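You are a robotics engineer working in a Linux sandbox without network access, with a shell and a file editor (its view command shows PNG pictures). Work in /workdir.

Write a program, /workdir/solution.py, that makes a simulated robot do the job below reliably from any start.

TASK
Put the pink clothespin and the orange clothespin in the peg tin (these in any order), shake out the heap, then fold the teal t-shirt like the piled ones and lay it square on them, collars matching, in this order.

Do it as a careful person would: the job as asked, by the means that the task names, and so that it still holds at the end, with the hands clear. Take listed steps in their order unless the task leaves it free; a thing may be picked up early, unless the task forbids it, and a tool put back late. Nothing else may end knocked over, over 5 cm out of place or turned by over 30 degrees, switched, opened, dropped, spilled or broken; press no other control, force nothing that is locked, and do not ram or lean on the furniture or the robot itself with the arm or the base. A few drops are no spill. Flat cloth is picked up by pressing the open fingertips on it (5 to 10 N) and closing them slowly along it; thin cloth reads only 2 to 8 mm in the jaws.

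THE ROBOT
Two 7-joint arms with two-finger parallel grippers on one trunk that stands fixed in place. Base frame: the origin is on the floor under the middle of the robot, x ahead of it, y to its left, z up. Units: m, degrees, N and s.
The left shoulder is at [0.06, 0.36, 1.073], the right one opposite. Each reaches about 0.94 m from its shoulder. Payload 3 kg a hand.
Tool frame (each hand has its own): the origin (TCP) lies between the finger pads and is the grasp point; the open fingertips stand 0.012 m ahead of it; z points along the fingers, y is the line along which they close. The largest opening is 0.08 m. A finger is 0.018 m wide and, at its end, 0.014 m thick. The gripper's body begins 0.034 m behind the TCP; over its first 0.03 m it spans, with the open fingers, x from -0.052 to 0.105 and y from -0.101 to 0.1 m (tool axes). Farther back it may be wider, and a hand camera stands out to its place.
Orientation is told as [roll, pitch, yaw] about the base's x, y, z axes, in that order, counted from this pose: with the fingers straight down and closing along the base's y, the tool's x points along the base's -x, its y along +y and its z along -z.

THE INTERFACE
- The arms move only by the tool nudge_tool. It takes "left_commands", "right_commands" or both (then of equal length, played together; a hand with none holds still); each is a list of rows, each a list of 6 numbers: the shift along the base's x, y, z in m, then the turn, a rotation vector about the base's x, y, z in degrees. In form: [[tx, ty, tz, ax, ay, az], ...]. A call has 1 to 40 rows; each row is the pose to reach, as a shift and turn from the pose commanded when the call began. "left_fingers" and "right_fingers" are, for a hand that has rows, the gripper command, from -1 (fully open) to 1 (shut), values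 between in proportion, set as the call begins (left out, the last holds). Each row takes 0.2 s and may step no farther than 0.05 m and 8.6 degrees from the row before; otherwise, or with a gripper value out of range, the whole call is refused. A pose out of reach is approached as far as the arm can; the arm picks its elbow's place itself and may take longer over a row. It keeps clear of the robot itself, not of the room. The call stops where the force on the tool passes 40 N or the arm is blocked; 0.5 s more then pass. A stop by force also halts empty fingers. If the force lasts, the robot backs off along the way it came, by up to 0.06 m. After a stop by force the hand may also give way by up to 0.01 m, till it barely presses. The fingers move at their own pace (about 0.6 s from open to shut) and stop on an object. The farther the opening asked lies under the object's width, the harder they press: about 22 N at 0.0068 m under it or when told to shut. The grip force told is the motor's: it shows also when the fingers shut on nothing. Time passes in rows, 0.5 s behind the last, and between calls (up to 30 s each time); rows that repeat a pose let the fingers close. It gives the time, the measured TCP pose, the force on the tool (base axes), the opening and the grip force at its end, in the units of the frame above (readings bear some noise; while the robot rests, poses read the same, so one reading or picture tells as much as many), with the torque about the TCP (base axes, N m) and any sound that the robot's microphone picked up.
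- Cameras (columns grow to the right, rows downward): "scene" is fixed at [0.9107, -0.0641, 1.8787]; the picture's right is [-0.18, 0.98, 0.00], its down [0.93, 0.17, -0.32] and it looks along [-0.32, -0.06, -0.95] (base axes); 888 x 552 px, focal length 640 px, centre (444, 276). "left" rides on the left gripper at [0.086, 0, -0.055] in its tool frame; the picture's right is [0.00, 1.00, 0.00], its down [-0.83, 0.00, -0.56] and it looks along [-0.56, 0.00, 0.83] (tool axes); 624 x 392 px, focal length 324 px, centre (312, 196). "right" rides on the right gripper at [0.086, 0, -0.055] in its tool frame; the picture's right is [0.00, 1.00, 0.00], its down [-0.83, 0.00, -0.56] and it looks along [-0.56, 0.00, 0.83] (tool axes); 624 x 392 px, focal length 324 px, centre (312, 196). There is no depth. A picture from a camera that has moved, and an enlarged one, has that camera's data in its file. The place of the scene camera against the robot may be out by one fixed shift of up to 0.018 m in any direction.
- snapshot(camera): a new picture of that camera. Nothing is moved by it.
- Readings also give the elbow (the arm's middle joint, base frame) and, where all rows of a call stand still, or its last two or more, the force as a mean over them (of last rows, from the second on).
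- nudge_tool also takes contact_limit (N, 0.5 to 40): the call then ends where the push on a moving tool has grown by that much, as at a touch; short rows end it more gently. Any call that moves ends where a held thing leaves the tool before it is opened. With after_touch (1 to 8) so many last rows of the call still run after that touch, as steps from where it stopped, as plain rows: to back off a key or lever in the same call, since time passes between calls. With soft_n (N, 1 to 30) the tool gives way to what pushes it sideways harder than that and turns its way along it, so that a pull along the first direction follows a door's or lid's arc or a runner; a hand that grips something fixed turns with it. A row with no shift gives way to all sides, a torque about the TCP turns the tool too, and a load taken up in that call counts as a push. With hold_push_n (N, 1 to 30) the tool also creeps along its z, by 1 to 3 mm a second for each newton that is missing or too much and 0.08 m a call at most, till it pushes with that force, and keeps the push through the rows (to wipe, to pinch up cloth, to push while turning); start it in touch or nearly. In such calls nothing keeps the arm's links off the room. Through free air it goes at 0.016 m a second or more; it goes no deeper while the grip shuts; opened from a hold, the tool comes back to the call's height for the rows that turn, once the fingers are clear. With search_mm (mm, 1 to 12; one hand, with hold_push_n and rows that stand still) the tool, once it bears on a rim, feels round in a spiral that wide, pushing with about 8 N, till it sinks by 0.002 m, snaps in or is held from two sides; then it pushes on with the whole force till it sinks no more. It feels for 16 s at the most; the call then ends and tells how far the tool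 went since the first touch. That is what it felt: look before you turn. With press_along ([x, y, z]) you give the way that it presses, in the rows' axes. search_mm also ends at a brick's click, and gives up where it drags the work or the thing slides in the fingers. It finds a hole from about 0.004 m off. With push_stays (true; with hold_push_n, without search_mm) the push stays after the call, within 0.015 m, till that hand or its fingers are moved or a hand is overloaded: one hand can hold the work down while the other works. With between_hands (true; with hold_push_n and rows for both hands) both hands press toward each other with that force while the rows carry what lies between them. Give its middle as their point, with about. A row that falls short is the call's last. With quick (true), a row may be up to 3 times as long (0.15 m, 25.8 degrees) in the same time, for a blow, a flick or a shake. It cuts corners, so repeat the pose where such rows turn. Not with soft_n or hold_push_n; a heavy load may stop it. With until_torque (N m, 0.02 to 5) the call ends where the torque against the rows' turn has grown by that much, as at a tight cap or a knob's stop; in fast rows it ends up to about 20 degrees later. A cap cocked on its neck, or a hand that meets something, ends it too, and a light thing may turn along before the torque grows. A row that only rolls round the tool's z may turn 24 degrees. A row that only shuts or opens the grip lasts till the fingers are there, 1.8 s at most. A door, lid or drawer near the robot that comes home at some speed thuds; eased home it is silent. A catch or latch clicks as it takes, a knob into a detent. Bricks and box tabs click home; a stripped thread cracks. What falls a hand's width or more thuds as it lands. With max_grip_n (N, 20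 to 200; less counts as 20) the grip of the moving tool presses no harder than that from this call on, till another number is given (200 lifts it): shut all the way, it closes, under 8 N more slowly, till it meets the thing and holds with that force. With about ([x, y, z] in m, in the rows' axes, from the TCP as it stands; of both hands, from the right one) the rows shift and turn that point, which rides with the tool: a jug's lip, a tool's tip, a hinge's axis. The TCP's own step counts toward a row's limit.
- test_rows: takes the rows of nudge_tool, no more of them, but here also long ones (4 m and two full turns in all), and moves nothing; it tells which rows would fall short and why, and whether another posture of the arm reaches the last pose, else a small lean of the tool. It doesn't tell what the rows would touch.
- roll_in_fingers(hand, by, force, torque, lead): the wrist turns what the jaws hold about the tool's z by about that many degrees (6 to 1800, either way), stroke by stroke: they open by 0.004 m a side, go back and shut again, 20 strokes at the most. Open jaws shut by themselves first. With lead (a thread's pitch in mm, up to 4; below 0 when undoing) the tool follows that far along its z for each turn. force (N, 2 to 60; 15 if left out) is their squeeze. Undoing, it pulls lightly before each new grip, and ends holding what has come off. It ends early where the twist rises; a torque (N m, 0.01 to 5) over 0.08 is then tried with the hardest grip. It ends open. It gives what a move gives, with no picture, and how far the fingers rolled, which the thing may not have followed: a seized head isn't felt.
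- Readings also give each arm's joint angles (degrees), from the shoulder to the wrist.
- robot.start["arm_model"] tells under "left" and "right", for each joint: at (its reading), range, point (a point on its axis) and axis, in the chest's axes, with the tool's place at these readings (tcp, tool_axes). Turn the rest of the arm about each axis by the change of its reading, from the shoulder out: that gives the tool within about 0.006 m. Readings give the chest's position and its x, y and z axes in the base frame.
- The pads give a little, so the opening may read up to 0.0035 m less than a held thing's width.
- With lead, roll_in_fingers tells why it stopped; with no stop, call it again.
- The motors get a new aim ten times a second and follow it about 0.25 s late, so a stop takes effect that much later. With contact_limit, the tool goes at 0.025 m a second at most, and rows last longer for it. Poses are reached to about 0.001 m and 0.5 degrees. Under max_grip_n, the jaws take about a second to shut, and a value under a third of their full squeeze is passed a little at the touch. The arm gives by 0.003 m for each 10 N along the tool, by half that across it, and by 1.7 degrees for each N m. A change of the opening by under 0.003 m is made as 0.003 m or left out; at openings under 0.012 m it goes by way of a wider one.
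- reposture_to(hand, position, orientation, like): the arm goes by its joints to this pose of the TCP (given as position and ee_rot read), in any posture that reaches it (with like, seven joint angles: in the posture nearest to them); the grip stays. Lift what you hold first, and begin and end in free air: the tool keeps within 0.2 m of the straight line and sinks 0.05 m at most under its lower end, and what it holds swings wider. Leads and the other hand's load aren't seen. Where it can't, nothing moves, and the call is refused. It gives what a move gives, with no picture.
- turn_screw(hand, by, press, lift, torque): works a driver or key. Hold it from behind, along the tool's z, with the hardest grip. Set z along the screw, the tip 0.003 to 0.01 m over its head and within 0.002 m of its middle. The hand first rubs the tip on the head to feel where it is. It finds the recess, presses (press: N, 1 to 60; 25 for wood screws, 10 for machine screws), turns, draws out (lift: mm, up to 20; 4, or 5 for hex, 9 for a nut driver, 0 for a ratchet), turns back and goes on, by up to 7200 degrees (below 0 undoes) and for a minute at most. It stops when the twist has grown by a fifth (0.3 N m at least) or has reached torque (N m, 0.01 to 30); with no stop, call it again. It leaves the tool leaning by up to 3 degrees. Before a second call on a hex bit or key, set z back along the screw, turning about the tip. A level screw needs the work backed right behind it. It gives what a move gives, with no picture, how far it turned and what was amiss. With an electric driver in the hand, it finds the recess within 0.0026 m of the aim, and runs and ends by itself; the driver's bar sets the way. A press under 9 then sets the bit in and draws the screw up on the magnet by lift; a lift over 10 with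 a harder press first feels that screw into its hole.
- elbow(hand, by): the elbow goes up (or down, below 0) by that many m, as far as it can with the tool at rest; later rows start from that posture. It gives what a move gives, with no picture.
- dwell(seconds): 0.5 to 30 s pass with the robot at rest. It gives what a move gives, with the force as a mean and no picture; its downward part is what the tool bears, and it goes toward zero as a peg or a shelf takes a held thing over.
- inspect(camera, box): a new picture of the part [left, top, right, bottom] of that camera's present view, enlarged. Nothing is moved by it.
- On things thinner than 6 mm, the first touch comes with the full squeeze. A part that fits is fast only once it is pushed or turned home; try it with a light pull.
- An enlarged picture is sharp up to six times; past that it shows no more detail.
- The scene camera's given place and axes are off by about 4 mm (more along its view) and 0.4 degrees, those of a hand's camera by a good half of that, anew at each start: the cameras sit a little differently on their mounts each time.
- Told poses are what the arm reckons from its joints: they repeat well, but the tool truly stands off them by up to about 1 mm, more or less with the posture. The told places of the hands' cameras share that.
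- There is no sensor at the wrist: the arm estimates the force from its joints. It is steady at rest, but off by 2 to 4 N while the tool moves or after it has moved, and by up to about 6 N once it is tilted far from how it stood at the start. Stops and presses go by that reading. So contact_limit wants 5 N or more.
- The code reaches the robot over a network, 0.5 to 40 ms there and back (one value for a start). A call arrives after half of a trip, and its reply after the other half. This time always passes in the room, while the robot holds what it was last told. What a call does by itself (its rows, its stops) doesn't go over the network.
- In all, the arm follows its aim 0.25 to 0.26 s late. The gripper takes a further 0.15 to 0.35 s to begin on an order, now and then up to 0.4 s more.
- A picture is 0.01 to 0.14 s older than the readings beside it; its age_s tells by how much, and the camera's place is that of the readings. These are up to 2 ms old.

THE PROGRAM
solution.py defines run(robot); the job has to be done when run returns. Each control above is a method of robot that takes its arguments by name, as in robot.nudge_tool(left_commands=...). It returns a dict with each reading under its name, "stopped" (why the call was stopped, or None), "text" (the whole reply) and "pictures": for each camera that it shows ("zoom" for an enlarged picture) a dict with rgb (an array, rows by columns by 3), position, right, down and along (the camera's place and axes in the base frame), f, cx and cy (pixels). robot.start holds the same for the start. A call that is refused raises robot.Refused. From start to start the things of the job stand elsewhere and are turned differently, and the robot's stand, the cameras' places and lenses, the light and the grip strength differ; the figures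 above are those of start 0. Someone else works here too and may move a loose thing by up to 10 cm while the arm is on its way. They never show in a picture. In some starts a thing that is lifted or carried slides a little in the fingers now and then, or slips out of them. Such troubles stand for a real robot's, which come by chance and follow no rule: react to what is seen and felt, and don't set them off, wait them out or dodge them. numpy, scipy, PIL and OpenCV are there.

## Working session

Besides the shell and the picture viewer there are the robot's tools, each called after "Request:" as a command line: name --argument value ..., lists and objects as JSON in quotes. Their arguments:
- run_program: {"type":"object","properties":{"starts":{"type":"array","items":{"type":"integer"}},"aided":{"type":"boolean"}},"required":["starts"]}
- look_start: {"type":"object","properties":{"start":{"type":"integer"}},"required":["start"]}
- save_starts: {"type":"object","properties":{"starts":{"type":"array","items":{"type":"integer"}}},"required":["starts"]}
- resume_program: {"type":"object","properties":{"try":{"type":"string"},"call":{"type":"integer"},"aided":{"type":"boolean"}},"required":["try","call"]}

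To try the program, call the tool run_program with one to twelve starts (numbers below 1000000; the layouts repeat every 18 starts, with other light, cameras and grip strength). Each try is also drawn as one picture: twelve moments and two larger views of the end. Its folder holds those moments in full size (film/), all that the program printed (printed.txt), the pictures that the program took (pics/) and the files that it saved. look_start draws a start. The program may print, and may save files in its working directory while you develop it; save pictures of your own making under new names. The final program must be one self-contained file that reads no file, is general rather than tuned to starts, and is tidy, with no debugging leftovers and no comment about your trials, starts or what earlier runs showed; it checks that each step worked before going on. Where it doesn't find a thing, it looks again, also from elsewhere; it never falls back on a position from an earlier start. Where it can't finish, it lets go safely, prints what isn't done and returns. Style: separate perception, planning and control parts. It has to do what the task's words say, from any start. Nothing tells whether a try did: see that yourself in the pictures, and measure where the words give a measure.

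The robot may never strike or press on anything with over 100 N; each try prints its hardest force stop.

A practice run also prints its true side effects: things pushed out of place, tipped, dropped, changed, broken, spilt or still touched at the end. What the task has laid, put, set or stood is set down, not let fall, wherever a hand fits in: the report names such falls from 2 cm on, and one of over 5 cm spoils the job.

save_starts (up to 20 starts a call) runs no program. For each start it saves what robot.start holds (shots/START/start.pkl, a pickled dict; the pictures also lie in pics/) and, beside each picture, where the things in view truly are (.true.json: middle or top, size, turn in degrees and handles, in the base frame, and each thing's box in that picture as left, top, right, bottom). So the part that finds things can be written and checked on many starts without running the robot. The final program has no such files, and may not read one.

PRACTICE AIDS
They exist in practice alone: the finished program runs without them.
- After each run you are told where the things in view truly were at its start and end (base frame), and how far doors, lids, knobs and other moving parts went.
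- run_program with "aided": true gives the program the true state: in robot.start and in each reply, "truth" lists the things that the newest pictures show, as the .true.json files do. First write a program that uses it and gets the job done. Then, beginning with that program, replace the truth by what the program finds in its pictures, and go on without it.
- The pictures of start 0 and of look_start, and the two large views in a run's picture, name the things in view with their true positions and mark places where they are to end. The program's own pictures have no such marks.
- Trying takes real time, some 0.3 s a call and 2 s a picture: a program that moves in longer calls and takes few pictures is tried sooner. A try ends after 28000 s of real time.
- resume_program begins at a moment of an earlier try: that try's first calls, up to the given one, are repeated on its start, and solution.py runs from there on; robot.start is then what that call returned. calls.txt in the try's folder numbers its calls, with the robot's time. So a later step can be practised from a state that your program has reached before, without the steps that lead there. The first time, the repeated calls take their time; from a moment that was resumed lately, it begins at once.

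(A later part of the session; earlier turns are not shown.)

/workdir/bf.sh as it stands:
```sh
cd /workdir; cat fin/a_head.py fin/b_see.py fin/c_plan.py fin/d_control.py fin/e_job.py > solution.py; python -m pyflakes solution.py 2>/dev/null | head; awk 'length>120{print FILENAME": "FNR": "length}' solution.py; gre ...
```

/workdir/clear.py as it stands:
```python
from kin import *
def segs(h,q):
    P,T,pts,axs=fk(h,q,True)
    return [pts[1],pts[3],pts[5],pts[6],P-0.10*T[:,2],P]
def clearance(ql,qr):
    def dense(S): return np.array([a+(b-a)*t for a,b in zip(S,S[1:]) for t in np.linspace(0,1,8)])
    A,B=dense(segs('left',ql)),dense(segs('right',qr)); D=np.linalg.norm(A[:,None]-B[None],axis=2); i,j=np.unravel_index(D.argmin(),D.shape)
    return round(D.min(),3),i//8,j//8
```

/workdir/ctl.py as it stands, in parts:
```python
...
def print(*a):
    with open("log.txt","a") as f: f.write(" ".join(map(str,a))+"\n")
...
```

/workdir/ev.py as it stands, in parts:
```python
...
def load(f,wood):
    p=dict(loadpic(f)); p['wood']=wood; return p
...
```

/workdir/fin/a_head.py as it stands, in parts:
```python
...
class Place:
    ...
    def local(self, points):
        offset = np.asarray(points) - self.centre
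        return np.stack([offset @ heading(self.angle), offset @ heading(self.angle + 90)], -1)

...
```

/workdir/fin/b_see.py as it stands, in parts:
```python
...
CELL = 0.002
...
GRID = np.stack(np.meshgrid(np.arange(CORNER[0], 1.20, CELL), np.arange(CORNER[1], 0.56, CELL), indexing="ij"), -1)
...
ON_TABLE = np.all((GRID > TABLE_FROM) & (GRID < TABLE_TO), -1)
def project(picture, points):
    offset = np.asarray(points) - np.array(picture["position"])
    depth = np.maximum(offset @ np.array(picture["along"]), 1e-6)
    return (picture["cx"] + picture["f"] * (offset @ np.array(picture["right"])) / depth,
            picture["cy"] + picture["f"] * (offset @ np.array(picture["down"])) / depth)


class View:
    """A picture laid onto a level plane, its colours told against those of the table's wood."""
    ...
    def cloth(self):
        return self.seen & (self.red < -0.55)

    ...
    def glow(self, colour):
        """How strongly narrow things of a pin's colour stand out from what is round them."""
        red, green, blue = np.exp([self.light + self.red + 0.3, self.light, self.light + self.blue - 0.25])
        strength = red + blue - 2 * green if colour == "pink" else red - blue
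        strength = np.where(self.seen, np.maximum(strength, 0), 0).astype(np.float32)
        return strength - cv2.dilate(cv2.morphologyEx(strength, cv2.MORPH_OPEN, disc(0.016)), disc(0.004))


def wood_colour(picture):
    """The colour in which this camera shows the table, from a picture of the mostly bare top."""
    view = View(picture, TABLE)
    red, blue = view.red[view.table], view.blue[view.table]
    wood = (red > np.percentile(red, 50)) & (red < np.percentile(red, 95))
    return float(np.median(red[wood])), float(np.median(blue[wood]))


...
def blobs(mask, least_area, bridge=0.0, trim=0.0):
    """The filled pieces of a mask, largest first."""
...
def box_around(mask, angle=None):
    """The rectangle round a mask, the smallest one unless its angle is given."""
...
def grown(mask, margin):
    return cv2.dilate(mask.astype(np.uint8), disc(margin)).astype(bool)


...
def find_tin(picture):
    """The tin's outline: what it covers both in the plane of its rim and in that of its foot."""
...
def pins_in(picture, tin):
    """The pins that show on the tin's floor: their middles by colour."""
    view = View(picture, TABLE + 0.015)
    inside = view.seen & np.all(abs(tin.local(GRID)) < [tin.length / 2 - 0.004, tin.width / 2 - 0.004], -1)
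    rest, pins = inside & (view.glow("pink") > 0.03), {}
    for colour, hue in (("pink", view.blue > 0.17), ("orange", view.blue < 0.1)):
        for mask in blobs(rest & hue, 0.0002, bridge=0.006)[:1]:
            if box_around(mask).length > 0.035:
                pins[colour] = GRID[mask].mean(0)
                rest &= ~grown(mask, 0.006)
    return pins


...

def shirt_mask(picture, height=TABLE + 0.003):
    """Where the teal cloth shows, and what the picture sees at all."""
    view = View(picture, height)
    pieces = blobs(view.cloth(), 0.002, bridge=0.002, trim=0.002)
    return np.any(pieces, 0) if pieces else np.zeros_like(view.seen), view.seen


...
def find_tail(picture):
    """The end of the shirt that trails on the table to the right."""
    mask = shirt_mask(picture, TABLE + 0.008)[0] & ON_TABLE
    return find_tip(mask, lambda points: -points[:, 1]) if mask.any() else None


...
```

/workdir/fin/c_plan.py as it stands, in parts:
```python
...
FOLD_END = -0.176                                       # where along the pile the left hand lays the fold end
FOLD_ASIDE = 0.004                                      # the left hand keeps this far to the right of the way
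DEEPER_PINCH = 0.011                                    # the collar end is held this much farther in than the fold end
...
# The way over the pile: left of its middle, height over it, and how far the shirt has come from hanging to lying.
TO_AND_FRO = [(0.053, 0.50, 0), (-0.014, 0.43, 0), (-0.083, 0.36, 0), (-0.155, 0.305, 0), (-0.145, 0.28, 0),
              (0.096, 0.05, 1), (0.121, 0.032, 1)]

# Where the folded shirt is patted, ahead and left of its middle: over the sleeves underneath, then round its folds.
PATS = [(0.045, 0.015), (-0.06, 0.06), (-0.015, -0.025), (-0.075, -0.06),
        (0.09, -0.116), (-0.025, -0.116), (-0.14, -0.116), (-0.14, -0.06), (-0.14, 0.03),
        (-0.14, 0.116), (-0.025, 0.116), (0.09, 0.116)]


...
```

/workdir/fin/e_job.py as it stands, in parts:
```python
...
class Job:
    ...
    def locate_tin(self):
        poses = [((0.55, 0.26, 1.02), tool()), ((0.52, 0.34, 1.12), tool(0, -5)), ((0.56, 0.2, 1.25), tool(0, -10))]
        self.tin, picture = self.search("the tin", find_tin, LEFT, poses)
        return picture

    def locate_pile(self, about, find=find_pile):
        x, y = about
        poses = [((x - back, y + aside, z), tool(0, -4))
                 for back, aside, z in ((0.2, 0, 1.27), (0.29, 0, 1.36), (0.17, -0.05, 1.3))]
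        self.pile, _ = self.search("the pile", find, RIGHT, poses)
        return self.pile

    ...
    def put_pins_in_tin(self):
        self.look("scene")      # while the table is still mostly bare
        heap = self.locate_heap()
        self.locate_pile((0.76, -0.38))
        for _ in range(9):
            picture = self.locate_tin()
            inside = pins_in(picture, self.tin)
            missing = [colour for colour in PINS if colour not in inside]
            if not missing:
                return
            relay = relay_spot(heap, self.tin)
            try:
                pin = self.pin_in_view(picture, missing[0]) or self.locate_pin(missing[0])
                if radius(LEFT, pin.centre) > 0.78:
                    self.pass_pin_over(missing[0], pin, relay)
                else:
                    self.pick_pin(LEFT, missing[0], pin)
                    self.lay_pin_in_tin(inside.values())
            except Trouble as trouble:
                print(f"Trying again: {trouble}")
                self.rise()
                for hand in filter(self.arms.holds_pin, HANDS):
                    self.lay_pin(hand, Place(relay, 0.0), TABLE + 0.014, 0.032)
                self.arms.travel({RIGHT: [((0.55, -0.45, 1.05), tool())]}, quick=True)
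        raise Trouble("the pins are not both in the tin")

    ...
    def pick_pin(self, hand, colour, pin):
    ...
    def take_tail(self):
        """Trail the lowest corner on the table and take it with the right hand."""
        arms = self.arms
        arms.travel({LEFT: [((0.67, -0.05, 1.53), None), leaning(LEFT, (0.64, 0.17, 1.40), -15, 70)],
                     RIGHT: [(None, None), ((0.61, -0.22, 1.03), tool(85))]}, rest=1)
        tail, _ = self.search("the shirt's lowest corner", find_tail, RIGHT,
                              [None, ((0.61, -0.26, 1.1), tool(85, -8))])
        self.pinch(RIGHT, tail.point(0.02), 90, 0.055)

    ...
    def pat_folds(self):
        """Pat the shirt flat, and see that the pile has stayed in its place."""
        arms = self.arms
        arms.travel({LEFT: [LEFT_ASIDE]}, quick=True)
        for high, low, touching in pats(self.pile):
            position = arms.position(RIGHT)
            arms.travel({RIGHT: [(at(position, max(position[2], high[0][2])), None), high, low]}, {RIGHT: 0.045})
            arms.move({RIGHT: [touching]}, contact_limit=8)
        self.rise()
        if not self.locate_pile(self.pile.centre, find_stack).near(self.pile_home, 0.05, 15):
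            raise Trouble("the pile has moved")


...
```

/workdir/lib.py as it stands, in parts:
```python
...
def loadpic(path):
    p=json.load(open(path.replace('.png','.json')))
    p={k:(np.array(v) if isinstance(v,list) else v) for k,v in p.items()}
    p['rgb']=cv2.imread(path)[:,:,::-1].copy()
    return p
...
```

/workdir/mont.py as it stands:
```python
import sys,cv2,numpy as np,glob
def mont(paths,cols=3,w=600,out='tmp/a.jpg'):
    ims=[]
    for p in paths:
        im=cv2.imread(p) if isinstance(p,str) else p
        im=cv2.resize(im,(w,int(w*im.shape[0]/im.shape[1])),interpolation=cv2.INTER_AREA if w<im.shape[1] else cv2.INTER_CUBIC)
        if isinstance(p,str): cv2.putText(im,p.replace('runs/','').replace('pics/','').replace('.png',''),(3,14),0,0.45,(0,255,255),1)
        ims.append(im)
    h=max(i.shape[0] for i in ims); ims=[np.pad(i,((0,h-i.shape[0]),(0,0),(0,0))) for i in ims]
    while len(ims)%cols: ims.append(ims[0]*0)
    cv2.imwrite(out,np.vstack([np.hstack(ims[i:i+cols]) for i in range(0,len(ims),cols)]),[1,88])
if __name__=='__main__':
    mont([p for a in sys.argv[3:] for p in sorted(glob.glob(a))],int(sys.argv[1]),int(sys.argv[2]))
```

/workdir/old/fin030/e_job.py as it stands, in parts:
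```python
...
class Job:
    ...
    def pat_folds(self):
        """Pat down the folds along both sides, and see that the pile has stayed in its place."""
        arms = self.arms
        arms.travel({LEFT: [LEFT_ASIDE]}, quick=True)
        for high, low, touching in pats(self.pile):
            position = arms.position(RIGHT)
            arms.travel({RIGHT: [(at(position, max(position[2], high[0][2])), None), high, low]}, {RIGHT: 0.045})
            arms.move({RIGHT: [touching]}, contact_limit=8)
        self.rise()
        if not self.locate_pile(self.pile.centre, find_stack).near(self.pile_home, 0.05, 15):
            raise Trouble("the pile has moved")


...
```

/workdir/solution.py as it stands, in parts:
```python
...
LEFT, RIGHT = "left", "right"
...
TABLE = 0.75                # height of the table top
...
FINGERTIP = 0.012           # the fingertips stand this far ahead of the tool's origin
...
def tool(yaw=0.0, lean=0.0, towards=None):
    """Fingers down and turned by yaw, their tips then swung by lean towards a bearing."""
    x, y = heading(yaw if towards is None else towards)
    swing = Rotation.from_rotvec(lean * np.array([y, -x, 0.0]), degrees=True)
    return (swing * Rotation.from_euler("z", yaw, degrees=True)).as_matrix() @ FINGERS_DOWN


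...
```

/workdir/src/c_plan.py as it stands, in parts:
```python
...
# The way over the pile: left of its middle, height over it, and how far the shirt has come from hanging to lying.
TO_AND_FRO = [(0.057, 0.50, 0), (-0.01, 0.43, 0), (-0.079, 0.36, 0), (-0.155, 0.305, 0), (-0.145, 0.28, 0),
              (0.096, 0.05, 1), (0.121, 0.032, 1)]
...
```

View /workdir/tmp/b.jpg

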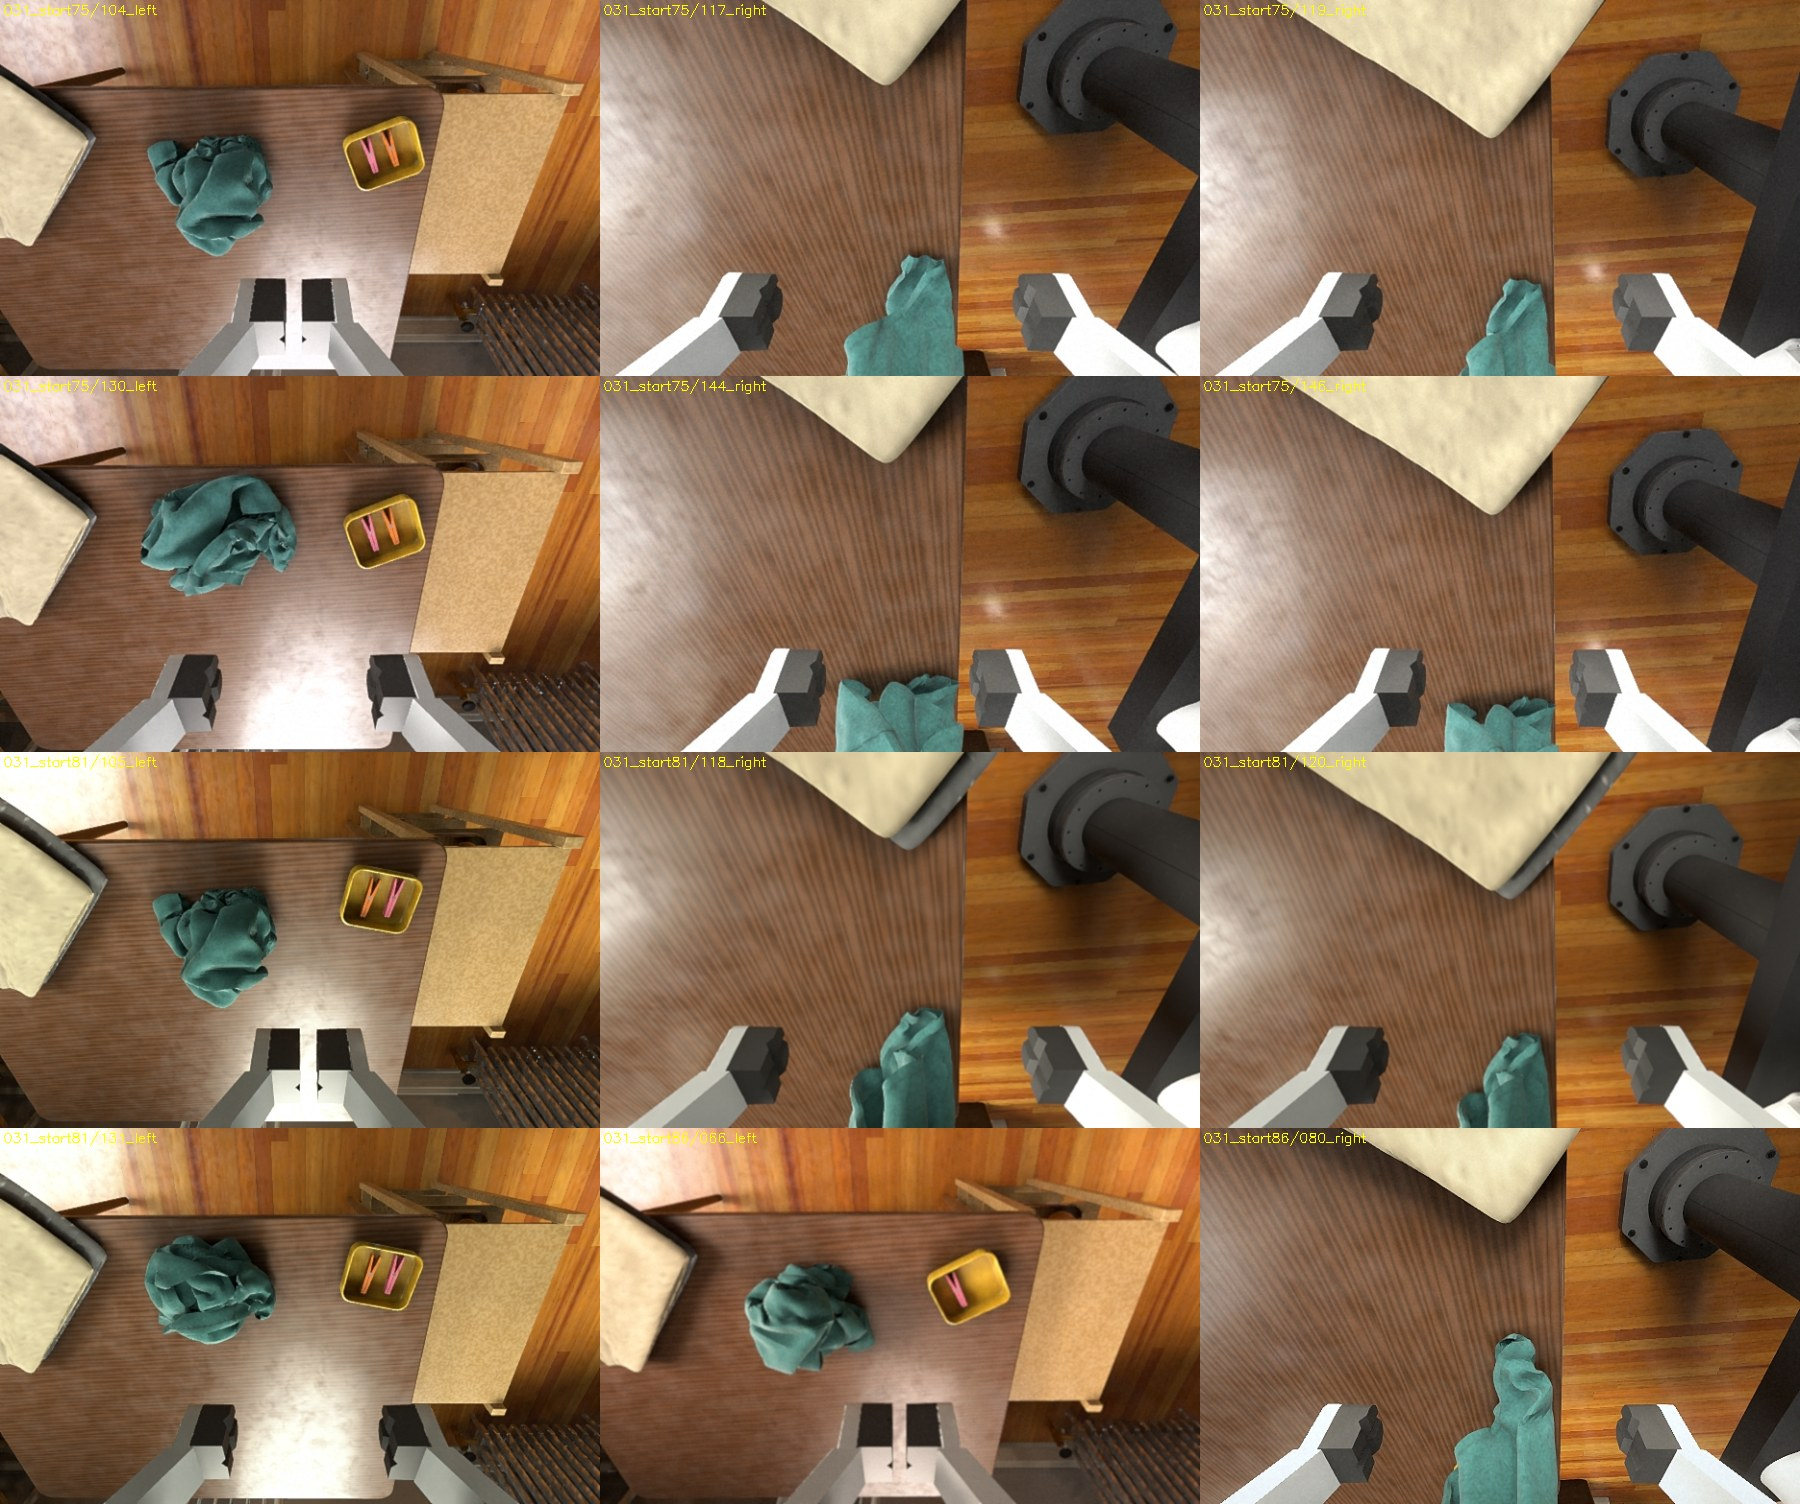

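View /workdir/tmp/a.jpg

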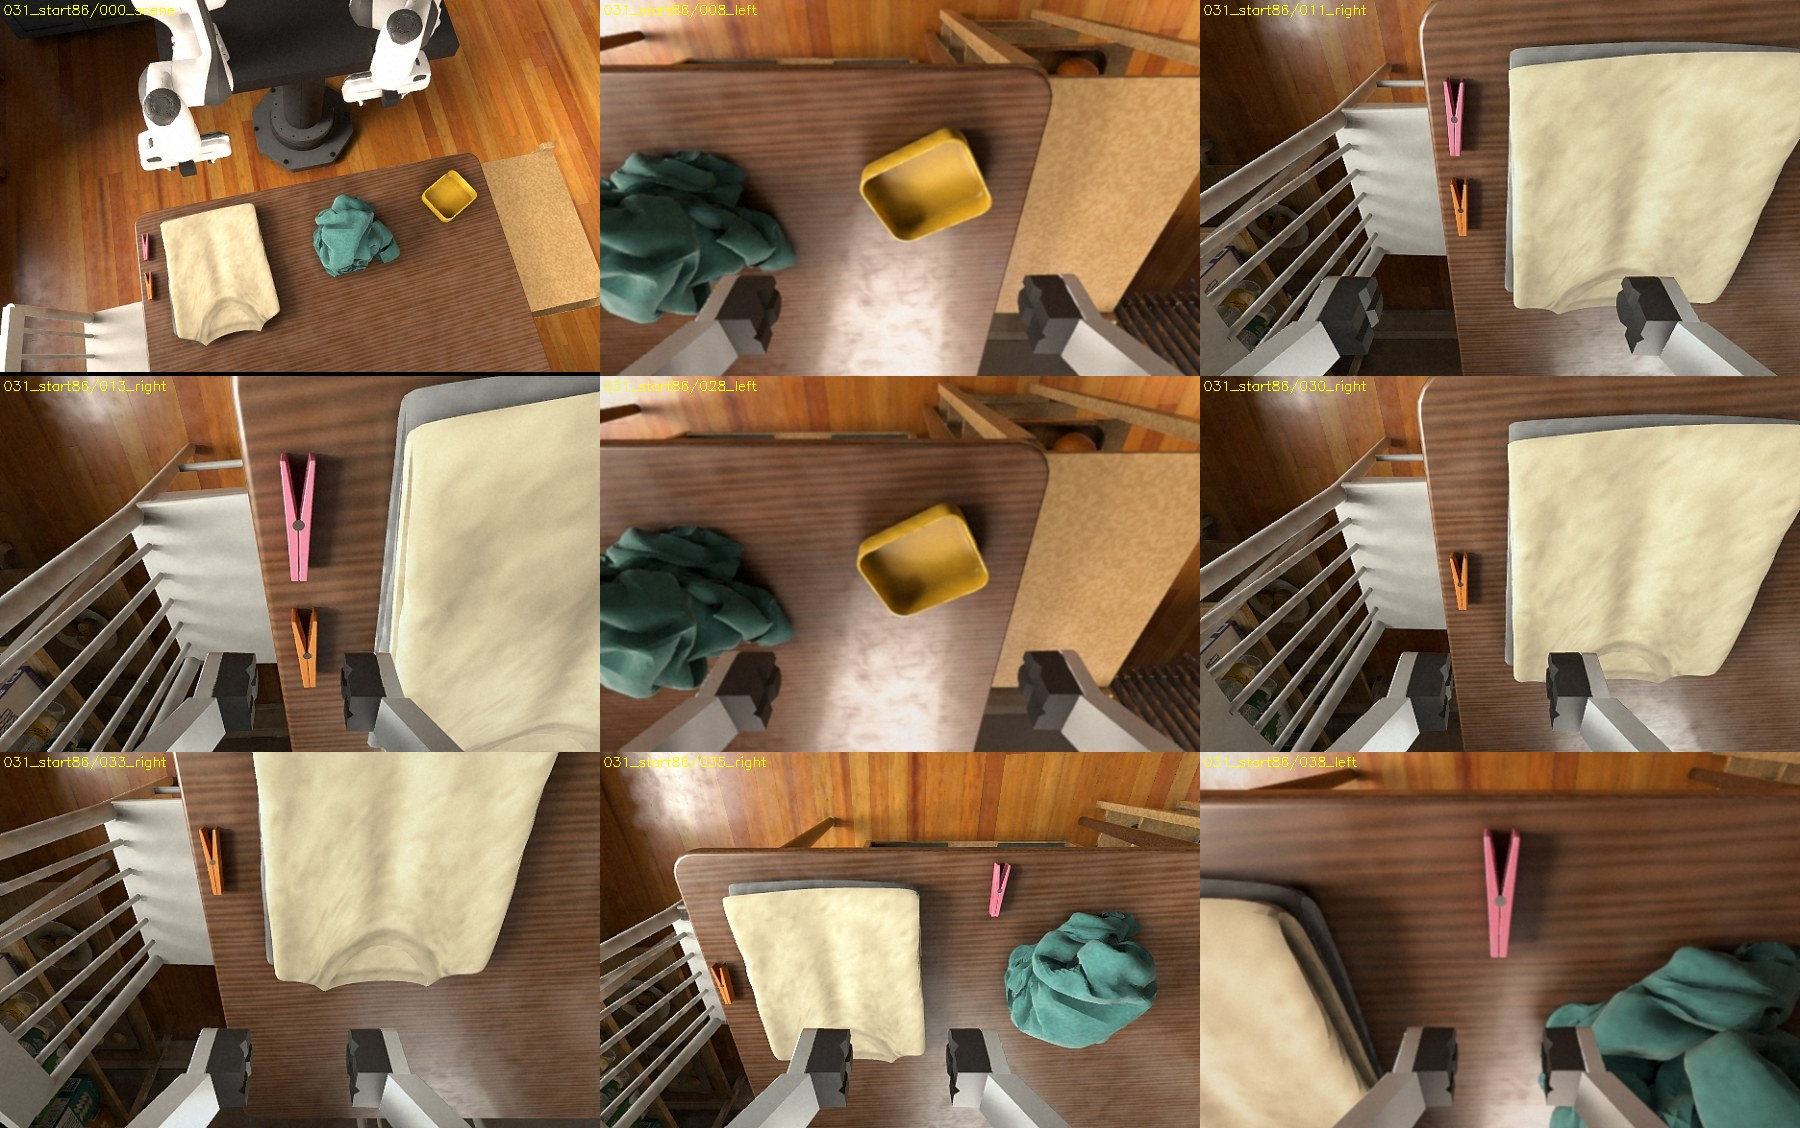

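```bash
cd /workdir && sed -n '/^class View/,/^def find_pin/p' fin/b_see.py; cat > t_last.py <<'E'
import glob,json,sys,numpy as np,cv2
from scipy.spatial.transform import Rotation
from lib import loadpic
G={}; exec(open('/workdir/solution.py').read(),G); globals().update({k:v for k,v in G.items() if not k.startswith('__') and k!='run'})
def last_row(p):
    # tool frame from the camera's axes
    cam=np.array([[0,1,0],[-0.83,0,-0.56],[-0.56,0,0.83]]); cam=cam/np.linalg.norm(cam,axis=1)[:,None]
    R=np.array([p['right'],p['down'],p['along']]).T@cam
    pos=np.array(p['position'])-R@[0.086,0,-0.055]
    return project(p,pos+R@[0.009,0,FINGERTIP])[1],pos,R
def pictures(r,cam):
    fs=[f for f in sorted(glob.glob(r+f'/pics/*_{cam}.png')) if '/000' not in f]
    wood=wood_colour(loadpic(fs[0]))
    for f in fs:
        j=json.load(open(f[:-4]+'.json')); row,pos,R=last_row(j)
        yield f,pos,R,(lambda f=f,row=row:dict(loadpic(f),wood=wood,last_row=row))
if __name__=='__main__':
  for r in sorted(glob.glob('runs/03[01]_*')):
    for f,pos,R,get in pictures(r,'right'):
        if np.linalg.norm(pos-[0.61,-0.22,1.03])<0.012:
            p=get(); v=View(p,TABLE+0.008); m=v.cloth()&ON_TABLE; t=find_tail(p)
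            b=blobs(v.cloth(),0.0001,bridge=0.002,trim=0.002)
            print(f[5:],'row %.0f'%p['last_row'],'areas cm2',[round(x.sum()*(GRID[1,0,0]-GRID[0,0,0] or GRID[0,1,0]-GRID[0,0,0])**2*1e4,1) for x in b],t and (t.centre.round(3),round(t.angle)))
E
python t_last.py
```

```text
class View:
    """A picture laid onto a level plane, its colours told against those of the table's wood."""

    def __init__(self, picture, height):
        column, row = project(picture, np.dstack([GRID, np.full(GRID.shape[:2], height)]))
        rows, columns = picture["rgb"].shape[:2]
        self.seen = (column > 1) & (column < columns - 1) & (row > 1) & (row < picture.get("last_row", rows - 1))
        flat = cv2.remap(np.ascontiguousarray(picture["rgb"]), np.clip(column - 0.5, -9, 9999).astype(np.float32),
                         np.clip(row - 0.5, -9, 9999).astype(np.float32), cv2.INTER_LINEAR)
        red, green, blue = np.moveaxis(np.log(cv2.GaussianBlur(flat.astype(np.float32), (0, 0), 0.7) + 4), -1, 0)
        wood = picture.get("wood", (0.0, 0.0))
        self.red, self.blue, self.light = red - green - wood[0], blue - green - wood[1], green
        self.table = self.seen & ON_TABLE
        bare = self.table & (abs(self.red) < 0.1) & (abs(self.blue) < 0.1)
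        if bare.any():
            self.light = green - np.median(green[bare])

    def cloth(self):
        return self.seen & (self.red < -0.55)

    def yellow(self):
        return self.table & (self.blue < -0.38) & (self.red > -0.4) & ((self.red < 0.12) | (self.blue < -0.75))

    def beige(self):
        return (self.seen & (self.light > 0.35) & (self.red + self.blue < -0.09) & (abs(self.red + 0.27) < 0.17)
                & (self.blue > -0.2))

    def glow(self, colour):
        """How strongly narrow things of a pin's colour stand out from what is round them."""
        red, green, blue = np.exp([self.light + self.red + 0.3, self.light, self.light + self.blue - 0.25])
        strength = red + blue - 2 * green if colour == "pink" else red - blue
        strength = np.where(self.seen, np.maximum(strength, 0), 0).astype(np.float32)
        return strength - cv2.dilate(cv2.morphologyEx(strength, cv2.MORPH_OPEN, disc(0.016)), disc(0.004))


def wood_colour(picture):
    """The colour in which this camera shows the table, from a picture of the mostly bare top."""
    view = View(picture, TABLE)
    red, blue = view.red[view.table], view.blue[view.table]
    wood = (red > np.percentile(red, 50)) & (red < np.percentile(red, 95))
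    return float(np.median(red[wood])), float(np.median(blue[wood]))


def disc(radius):
    size = 2 * int(round(radius / CELL)) + 1
    return cv2.getStructuringElement(cv2.MORPH_ELLIPSE, (size, size))


def blobs(mask, least_area, bridge=0.0, trim=0.0):
    """The filled pieces of a mask, largest first."""
    mask = cv2.morphologyEx(mask.astype(np.uint8), cv2.MORPH_CLOSE, disc(bridge))
    mask = cv2.morphologyEx(ndimage.binary_fill_holes(mask).astype(np.uint8), cv2.MORPH_OPEN, disc(trim))
    _, labels, sizes, _ = cv2.connectedComponentsWithStats(mask)
    areas = sizes[1:, cv2.CC_STAT_AREA] * CELL ** 2
    return [labels == index + 1 for index in np.argsort(-areas) if areas[index] >= least_area]


def wholly_seen(mask, view):
    return view.seen[grown(mask, 0.004)].all()


def sample(image, points):
    """The values of a gridded image at points of the plane."""
    return ndimage.map_coordinates(image, np.moveaxis((points - CORNER) / CELL, -1, 0), order=1, mode="nearest")


def signed_distance(mask):
    """The distance from the mask's outline, positive inside."""
    inside = mask.astype(np.uint8)
    depth = cv2.distanceTransform(inside, cv2.DIST_L2, 5) - cv2.distanceTransform(1 - inside, cv2.DIST_L2, 5)
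    return (depth - 0.5 * np.sign(depth)) * CELL


def box_around(mask, angle=None):
    """The rectangle round a mask, the smallest one unless its angle is given."""
    points = GRID[mask]
    if angle is None:
        _, (first, second), angle = cv2.minAreaRect((1000 * points).astype(np.float32))
        angle = nearest_turn(angle if first >= second else angle + 90, 0, 180)
    frame = Place(points.mean(0), angle)
    low, high = np.percentile(frame.local(points), [0.1, 99.9], axis=0)
    return Box(frame.point(*(low + high) / 2), angle, *(high - low + CELL / 2))


def grown(mask, margin):
    return cv2.dilate(mask.astype(np.uint8), disc(margin)).astype(bool)


def hull(mask):
    filled = np.zeros(mask.shape, np.uint8)
    cv2.fillConvexPoly(filled, cv2.convexHull(cv2.findNonZero(mask.astype(np.uint8))), 1)
    return filled.astype(bool)


def find_pin(picture, colour, height):
030_start54/pics/130_right.png row 283 areas cm2 [np.float64(87.0)] (array([ 0.653, -0.067]), 94)
030_start55/pics/109_right.png row 283 areas cm2 [np.float64(59.6)] (array([ 0.642, -0.021]), 99)
030_start58/pics/121_right.png row 283 areas cm2 [np.float64(49.8)] (array([ 0.6  , -0.009]), 91)
030_start59/pics/147_right.png row 283 areas cm2 [np.float64(46.9)] (array([ 0.619, -0.017]), 96)
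030_start60/pics/142_right.png row 283 areas cm2 [np.float64(89.3)] (array([ 0.623, -0.067]), 94)
030_start62/pics/109_right.png row 283 areas cm2 [np.float64(44.1)] (array([ 0.61 , -0.005]), 87)
030_start63/pics/130_right.png row 283 areas cm2 [np.float64(89.0)] (array([ 0.659, -0.071]), 90)
030_start64/pics/123_right.png row 283 areas cm2 [np.float64(103.7)] (array([ 0.625, -0.066]), 91)
030_start65/pics/109_right.png row 283 areas cm2 [np.float64(99.8)] (array([ 0.614, -0.061]), 90)
030_start67/pics/122_right.png row 283 areas cm2 [np.float64(53.1)] (array([ 0.619, -0.009]), 106)
030_start69/pics/129_right.png row 283 areas cm2 [np.float64(74.2)] (array([ 0.633, -0.065]), 94)
030_start71/pics/130_right.png row 283 areas cm2 [np.float64(55.3)] (array([ 0.606, -0.021]), 90)
031_start72/pics/122_right.png row 283 areas cm2 [np.float64(37.7)] (array([ 0.632, -0.013]), 90)
031_start74/pics/123_right.png row 283 areas cm2 [np.float64(123.4)] (array([ 0.603, -0.071]), 92)
031_start75/pics/117_right.png row 283 areas cm2 [np.float64(16.9)] None
031_start75/pics/144_right.png row 283 areas cm2 [] None
031_start76/pics/132_right.png row 283 areas cm2 [np.float64(56.5)] (array([ 0.625, -0.036]), 94)
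031_start79/pics/108_right.png row 283 areas cm2 [np.float64(70.7)] (array([ 0.612, -0.039]), 91)
031_start81/pics/118_right.png row 283 areas cm2 [np.float64(15.0)] None
031_start83/pics/145_right.png row 283 areas cm2 [np.float64(49.2)] (array([ 0.6  , -0.013]), 100)
031_start84/pics/133_right.png row 283 areas cm2 [np.float64(50.7)] (array([ 0.633, -0.014]), 98)
031_start85/pics/131_right.png row 283 areas cm2 [np.float64(57.4)] (array([ 0.641, -0.029]), 102)
031_start86/pics/080_right.png row 283 areas cm2 [np.float64(78.4)] (array([ 0.605, -0.049]), 86)
031_start87/pics/119_right.png row 283 areas cm2 [np.float64(38.3)] (array([ 0.612, -0.005]), 95)
031_start88/pics/132_right.png row 283 areas cm2 [np.float64(40.5)] (array([ 0.604, -0.007]), 92)
```

```bash
cd /workdir && cat > t_tin.py <<'E'
from t_last import *
from mont import mont
from multiprocessing import Pool
def one(r):
    out=[]
    for f,pos,R,get in pictures(r,'left'):
        if np.linalg.norm(pos-[0.55,0.26,1.02])<0.012:
            p=get(); tin=find_tin(p)
            if tin is None: out.append(f[-12:-9]+':no tin'); continue
            view=View(p,TABLE+0.015); pins=pins_in(p,tin); d=''
            if 'orange' in pins:
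                inside = view.seen & np.all(abs(tin.local(GRID)) < [tin.length / 2 - 0.004, tin.width / 2 - 0.004], -1)
                g=view.glow('pink'); m=[b for b in blobs(inside&(g>0.03)&(view.blue<0.1),0.0001,bridge=0.006)]
                m=min(m,key=lambda b:np.linalg.norm(GRID[b].mean(0)-pins['orange'])); b=box_around(m)
                d='(%.0fx%.0f g%.2f)'%(b.length*1e3,b.width*1e3,np.percentile(g[m],70))
            out.append(f[-12:-9]+':'+''.join(c[0] for c in pins)+d)
    return r[5:]+' '+' '.join(out)
if __name__=='__main__':
    with Pool(4) as P: print('\n'.join(P.map(one,sorted(glob.glob('runs/02[89]_*')+glob.glob('runs/03[01]_*')))))
E
time python t_tin.py; python -c "
from mont import mont
mont(['runs/031_start86/pics/045_left.png','runs/031_start86/pics/052_left.png'],2,700)"
```

```text
028_start18 008: 028: 040: 057:p 090:p 107:po(84x20 g0.29)
028_start20 008: 028: 051:p 071:p 095:po(84x63 g0.68)
028_start21 008: 028: 045:p 078:p 094:po(78x23 g0.34)
028_start22 008: 028: 052:p 071:p 095:po(80x21 g0.38)
028_start24 008: 028: 051:p 071:p 095:po(79x21 g0.35)
028_start25 008: 028: 045:p 065:p 082:po(83x21 g0.33)
028_start26 008: 040: 064:p 084:p 108:po(84x26 g0.23)
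028_start28 008: 028: 051:p 071:p 095:po(86x67 g0.57)
028_start30 008: 028: 045:p 065:p 082:po(84x20 g0.37)
028_start31 008: 028: 051:p 071:p 095:po(87x26 g0.36)
028_start32 008: 028: 052:p 072:p 096:po(81x23 g0.35)
028_start34 008: 028: 052:p 072:p 096:po(82x21 g0.32)
029_start37 008: 028: 045:p 065:p 082:po(77x19 g0.22)
029_start38 008: 028: 051:p 065:p 098:p 122:po(87x27 g0.27)
029_start39 009: 029: 046:p 066:p 083:po(83x57 g0.56)
029_start41 008: 028: 051:p 067:p 091:p 115:po(76x19 g0.29)
029_start43 008: 028: 045:p 065:p 082:po(81x22 g0.38)
029_start45 008: 028: 045:p 065:p 082:po(84x31 g0.36)
029_start47 008: 028: 045:p 065:p 082:po(77x21 g0.33)
029_start48 008: 028: 045:p 078:p 095:po(84x21 g0.30)
029_start50 008: 028: 052:p 072:p 096:po(82x74 g0.51)
029_start51 008: 022: 042: 059:p 079:p 096:po(81x22 g0.33)
029_start52 008: 028: 051:p 071:p 095:po(82x60 g0.39)
029_start53 008: 028: 052:p 072:p 096:po(83x22 g0.33)
030_start54 008: 028: 045:p 077:p 094:po(84x66 g0.61)
030_start55 008: 028: 045:p 064:p 081:po(82x20 g0.36)
030_start58 008: 028: 052:p 071:p 095:po(85x22 g0.26)
030_start59 008: 028: 051:p 066:p 088:p 112:po(78x19 g0.23)
030_start60 009: 028: 052:p 085:p 108:po(79x20 g0.31)
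030_start62 008: 028: 045:p 064:p 081:po(86x26 g0.34)
030_start63 008: 028: 045:p 065:p 078:p 095:po(84x31 g0.20)
030_start64 008: 028: 051:p 071:p 095:po(85x70 g0.62)
030_start65 008: 028: 045:p 064:p 081:po(77x20 g0.29)
030_start67 008: 028: 051:p 071:p 095:po(85x25 g0.32)
030_start69 008: 028: 040: 057:p 076:p 093:po(75x19 g0.28)
030_start71 008: 028: 052:p 071:p 095:po(82x22 g0.31)
031_start72 009: 029: 046:p 080:p 097:po(87x67 g0.63)
031_start74 008: 028: 052:p 071:p 095:po(92x68 g0.31)
031_start75 008: 028: 045:p 065:p 082:po(77x21 g0.34)
031_start76 008: 028: 052:p 071:p 095:po(78x19 g0.26)
031_start79 008: 028: 045:p 065:p 082:po(82x20 g0.24)
031_start81 009: 029: 046:p 066:p 083:po(82x20 g0.34)
031_start83 008: 022: 055: 072:p 091:p 108:po(77x22 g0.32)
031_start84 008: 035: 052:p 083:p 106:po(83x67 g0.63)
031_start85 008: 028: 051:p 071:p 095:po(85x69 g0.54)
031_start86 008: 028: 052:po(82x52 g0.81)
031_start87 009: 028: 045:p 065:p 082:po(81x21 g0.40)
031_start88 008: 028: 052:p 072:p 096:po(79x21 g0.31)
real	0m16.715s
user	0m29.228s
sys	0m3.150s
```

View /workdir/tmp/a.jpg

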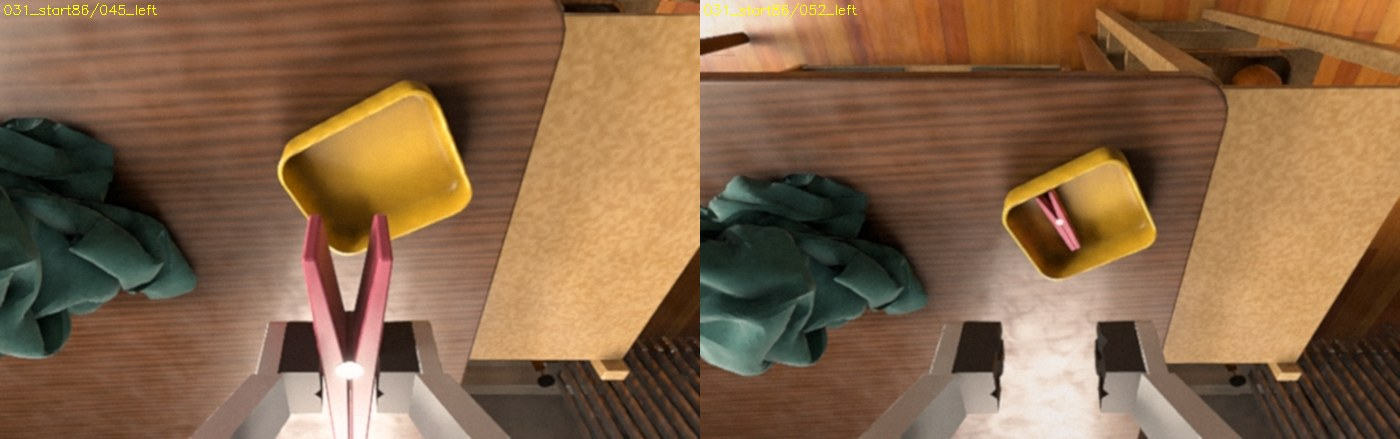

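```bash
cd /workdir && cat > t_tin2.py <<'E'
from t_last import *
from multiprocessing import Pool
def one(r):
    out=[]
    for f,pos,R,get in pictures(r,'left'):
        if np.linalg.norm(pos-[0.55,0.26,1.02])<0.012:
            p=get(); tin=find_tin(p); view=View(p,TABLE+0.015)
            inside = view.seen & np.all(abs(tin.local(GRID)) < [tin.length / 2 - 0.004, tin.width / 2 - 0.004], -1)
            g=view.glow('pink'); rest=inside&(g>0.03); d={}
            for colour,hue in (("pink", view.blue > 0.17), ("orange", view.blue < 0.1)):
                for m in blobs(rest&hue,0.0002,bridge=0.006)[:1]:
                    b=box_around(m)
                    if b.length>0.035: d[colour]=(GRID[m].mean(0),b.length,m.sum()*CELL**2); rest&=~grown(m,0.006)
            if 'orange' in d: out.append((r[5:],f[-12:-9],round(1e3*np.linalg.norm(d['pink'][0]-d['orange'][0])),round(1e3*d['pink'][1]),round(1e3*d['orange'][1]),round(1e4*d['orange'][2],1)))
    return out
if __name__=='__main__':
    with Pool(4) as P: A=sum(P.map(one,sorted(glob.glob('runs/02[89]_*')+glob.glob('runs/03[01]_*'))),[])
    print([a for a in A if a[0]=='031_start86']); B=np.array([a[2:] for a in A if a[0]!='031_start86'])
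    print('apart, pink length, orange length, orange area: min',B.min(0),'max',B.max(0),len(B))
E
python t_tin2.py
```

```text
[('031_start86', '052', 31, 77, 39, np.float64(4.6))]
apart, pink length, orange length, orange area: min [35.  71.  75.  12.3] max [46.  79.  89.  19.7] 47
```

```bash
cd /workdir && python - <<'E'
def edit(p,*pairs):
    s=open(p).read()
    for a,b in pairs:
        assert s.count(a)==1,a
        s=s.replace(a,b)
    open(p,'w').write(s)
edit('fin/b_see.py',
 ("if box_around(mask).length > 0.035:","if box_around(mask).length > 0.05:"),
 ("def shirt_mask(picture, height=TABLE + 0.003):","def shirt_mask(picture, height=TABLE + 0.003, least_area=0.002):"),
 ("pieces = blobs(view.cloth(), 0.002, bridge=0.002, trim=0.002)","pieces = blobs(view.cloth(), least_area, bridge=0.002, trim=0.002)"),
 ("mask = shirt_mask(picture, TABLE + 0.008)[0] & ON_TABLE","mask = shirt_mask(picture, TABLE + 0.008, 0.0009)[0] & ON_TABLE"))
edit('fin/e_job.py',
 ("""        self.locate_pile((0.76, -0.38))
        for _ in range(9):
            picture = self.locate_tin()
            inside = pins_in(picture, self.tin)
""","""        self.locate_pile((0.76, -0.38))
        carried = set()
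        for _ in range(9):
            picture = self.locate_tin()
            inside = {colour: spot for colour, spot in pins_in(picture, self.tin).items() if colour in carried}
"""),
 ("""                    self.pick_pin(LEFT, missing[0], pin)
""","""                    self.pick_pin(LEFT, missing[0], pin)
                    carried.add(missing[0])
"""),
 ("[None, ((0.61, -0.26, 1.1), tool(85, -8))])","[None, ((0.61, -0.16, 1.03), tool(85))])"),
 ('"""Pat the shirt flat, and see','"""Pat down the folds along both sides, and see'))
edit('fin/c_plan.py',
 ("FOLD_ASIDE = 0.004 ","FOLD_ASIDE = 0.002 "),
 ("[(0.053, 0.50, 0), (-0.014, 0.43, 0), (-0.083, 0.36, 0)","[(0.057, 0.50, 0), (-0.01, 0.43, 0), (-0.079, 0.36, 0)"),
 ("""# Where the folded shirt is patted, ahead and left of its middle: over the sleeves underneath, then round its folds.
PATS = [(0.045, 0.015), (-0.06, 0.06), (-0.015, -0.025), (-0.075, -0.06),
        (0.09, -0.116), (-0.025, -0.116), (-0.14, -0.116), (-0.14, -0.06), (-0.14, 0.03),
        (-0.14, 0.116), (-0.025, 0.116), (0.09, 0.116)]
""","""# Where the side folds are patted, ahead and left of the pile's middle.
PATS = [(0.09, -0.116), (-0.025, -0.116), (-0.14, -0.116), (-0.14, 0.116), (-0.025, 0.116), (0.09, 0.116)]
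"""))
E
sh bf.sh; diff runs/030_start69/solution.py solution.py; python t_last.py | sed 's/areas.*\] (array/(/' | cut -c1-100; python t_tin.py | sed 's/([^)]*)//g' | awk '{print $1,$NF}' | tr '\n' ';'
```

```text
246c246
<             if box_around(mask).length > 0.035:
---
>             if box_around(mask).length > 0.05:
294c294
< def shirt_mask(picture, height=TABLE + 0.003):
---
> def shirt_mask(picture, height=TABLE + 0.003, least_area=0.002):
297c297
<     pieces = blobs(view.cloth(), 0.002, bridge=0.002, trim=0.002)
---
>     pieces = blobs(view.cloth(), least_area, bridge=0.002, trim=0.002)
324c324
<     mask = shirt_mask(picture, TABLE + 0.008)[0] & ON_TABLE
---
>     mask = shirt_mask(picture, TABLE + 0.008, 0.0009)[0] & ON_TABLE
421c421,422
< FOLD_END = -0.175                                       # where along the pile the left hand lays the fold end
---
> FOLD_END = -0.176                                       # where along the pile the left hand lays the fold end
> FOLD_ASIDE = 0.002                                      # the left hand keeps this far to the right of the way
436a438,440
> # Where the side folds are patted, ahead and left of the pile's middle.
> PATS = [(0.09, -0.116), (-0.025, -0.116), (-0.14, -0.116), (-0.14, 0.116), (-0.025, 0.116), (0.09, 0.116)]
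> 
566,568c570,575
<     askew = np.degrees(np.arcsin(deeper / span))
<     return [line_hold(Place(pile.point(FOLD_END, left), pile.angle - share * askew), PILE_TOP + height, span, yaws,
<                       -(1 - share) * deeper) for left, height, share in TO_AND_FRO]
---
>     stages = []
>     for left, height, share in TO_AND_FRO:
>         askew = np.degrees(np.arcsin((FOLD_ASIDE - share * deeper) / span))
>         line = Place(pile.point(FOLD_END, left - FOLD_ASIDE), pile.angle + askew)
>         stages.append(line_hold(line, PILE_TOP + height, span, yaws, -(1 - share) * deeper))
>     return stages
572,575c579,581
<     """For each pat along the two side folds, the right hand's poses high over it, just over it and on it."""
<     spots = [*pile.point(np.array([0.09, -0.025, -0.14]), -0.116), *pile.point(np.array([-0.14, -0.025, 0.09]), 0.116)]
<     return [[reaching(RIGHT, at(spot, PILE_TOP + height), pile.angle + 90) for height in (0.085, 0.042, 0.018)]
<             for spot in spots]
---
>     """For each pat, the right hand's poses high over the shirt, just over it and on it."""
>     return [[reaching(RIGHT, at(pile.point(*spot), PILE_TOP + height), pile.angle + 90)
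>              for height in (0.085, 0.042, 0.018)] for spot in PATS]
803a810
>         carried = set()
806c813
<             inside = pins_in(picture, self.tin)
---
>             inside = {colour: spot for colour, spot in pins_in(picture, self.tin).items() if colour in carried}
816a824
>                     carried.add(missing[0])
1012c1020
<                               [None, ((0.61, -0.26, 1.1), tool(85, -8))])
---
>                               [None, ((0.61, -0.16, 1.03), tool(85))])
030_start54/pics/130_right.png row 283 (([ 0.653, -0.067]), 94)
030_start55/pics/109_right.png row 283 (([ 0.642, -0.021]), 99)
030_start58/pics/121_right.png row 283 (([ 0.6  , -0.009]), 91)
030_start59/pics/147_right.png row 283 (([ 0.619, -0.017]), 96)
030_start60/pics/142_right.png row 283 (([ 0.623, -0.067]), 94)
030_start62/pics/109_right.png row 283 (([ 0.61 , -0.005]), 87)
030_start63/pics/130_right.png row 283 (([ 0.659, -0.071]), 90)
030_start64/pics/123_right.png row 283 (([ 0.625, -0.066]), 91)
030_start65/pics/109_right.png row 283 (([ 0.614, -0.061]), 90)
030_start67/pics/122_right.png row 283 (([ 0.619, -0.009]), 106)
030_start69/pics/129_right.png row 283 (([ 0.633, -0.065]), 94)
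030_start71/pics/130_right.png row 283 (([ 0.606, -0.021]), 90)
031_start72/pics/122_right.png row 283 (([ 0.632, -0.013]), 90)
031_start74/pics/123_right.png row 283 (([ 0.603, -0.071]), 92)
031_start75/pics/117_right.png row 283 (([0.601, 0.046]), 84)
031_start75/pics/144_right.png row 283 areas cm2 [] None
031_start76/pics/132_right.png row 283 (([ 0.625, -0.036]), 94)
031_start79/pics/108_right.png row 283 (([ 0.612, -0.039]), 91)
031_start81/pics/118_right.png row 283 (([0.596, 0.043]), 88)
031_start83/pics/145_right.png row 283 (([ 0.6  , -0.013]), 100)
031_start84/pics/133_right.png row 283 (([ 0.633, -0.014]), 98)
031_start85/pics/131_right.png row 283 (([ 0.641, -0.029]), 102)
031_start86/pics/080_right.png row 283 (([ 0.605, -0.049]), 86)
031_start87/pics/119_right.png row 283 (([ 0.612, -0.005]), 95)
031_start88/pics/132_right.png row 283 (([ 0.604, -0.007]), 92)
028_start18 107:po;028_start20 095:po;028_start21 094:po;028_start22 095:po;028_start24 095:po;028_start25 082:po;028_start26 108:po;028_start28 095:po;028_start30 082:po;028_start31 095:po;028_start32 096:po;028_start34 096:po;029_start37 082:po;029_start38 122:po;029_start39 083:po;029_start41 115:po;029_start43 082:po;029_start45 082:po;029_start47 082:po;029_start48 095:po;029_start50 096:po;029_start51 096:po;029_start52 095:po;029_start53 096:po;030_start54 094:po;030_start55 081:po;030_start58 095:po;030_start59 112:po;030_start60 108:po;030_start62 081:po;030_start63 095:po;030_start64 095:po;030_start65 081:po;030_start67 095:po;030_start69 093:po;030_start71 095:po;031_start72 097:po;031_start74 095:po;031_start75 082:po;031_start76 095:po;031_start79 082:po;031_start81 083:po;031_start83 108:po;031_start84 106:po;031_start85 095:po;031_start86 052:p;031_start87 082:po;031_start88 096:po;
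```

```bash
cd /workdir && (for a in "0" "5" "9" "13" "3 -d" "7 -w" "2 -t take_tail" "4 -t lay_doubled" "6 -t lay_on_pile"; do (python mock3.py $a > "tmp/m_${a// /_}.txt" 2>&1 &) ; done; sleep 45; for f in tmp/m_*.txt; do echo "== $f: $(grep -ciE 'traceback|error' $f) errors; $(grep -E 'Not done|Trying' $f | head -3 | tr '\n' ';') $(tail -1 $f | cut -c1-60)"; done); python - <<'E'
import numpy as np
G={}; exec(open('/workdir/solution.py').read(),G)
print('second look reachable:',G['reaches']('right',np.array([0.61,-0.16,1.03]),G['tool'](85)),'| pinch at short tail:',G['pinching']('right',np.array([0.60,0.09,0.75]),90)[:,2].round(2))
E
grep -nE "open\(|np\.load|pickle|imwrite|truth|note\(|^import|^from" solution.py; grep -niE "#.*(start [0-9]|run 0|trial|debug)" solution.py; python -m pyflakes solution.py; wc -l solution.py
```

```text
== tmp/m_0.txt: 0 errors;  time 244.49999999999986 {'put_pins_in_tin': 0, 'slide_pile':
== tmp/m_13.txt: 0 errors;  time 237.49999999999991 {'put_pins_in_tin': 0, 'slide_pile':
== tmp/m_2_-t_take_tail.txt: 0 errors; Trying again: injected; time 280.49999999999994 {'put_pins_in_tin': 0, 'slide_pile':
== tmp/m_3_-d.txt: 0 errors;  time 244.49999999999986 {'put_pins_in_tin': 0, 'slide_pile':
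== tmp/m_4_-t_lay_doubled.txt: 0 errors; Trying again: injected; time 343.9999999999999 {'put_pins_in_tin': 0, 'slide_pile': 
== tmp/m_5.txt: 0 errors;  time 237.49999999999991 {'put_pins_in_tin': 0, 'slide_pile':
== tmp/m_6_-t_lay_on_pile.txt: 0 errors; Trying again: injected; time 371.1999999999998 {'put_pins_in_tin': 0, 'slide_pile': 
== tmp/m_7_-w.txt: 0 errors;  time 251.89999999999986 {'put_pins_in_tin': 0, 'slide_pile':
== tmp/m_9.txt: 0 errors;  time 244.49999999999986 {'put_pins_in_tin': 0, 'slide_pile':
second look reachable: True | pinch at short tail: [ 0.  0. -1.]
8:from dataclasses import dataclass
10:import cv2
11:import numpy as np
12:from scipy import ndimage, optimize, stats
13:from scipy.spatial.transform import Rotation
1195 solution.py
python3.13: No module named pyflakes
```

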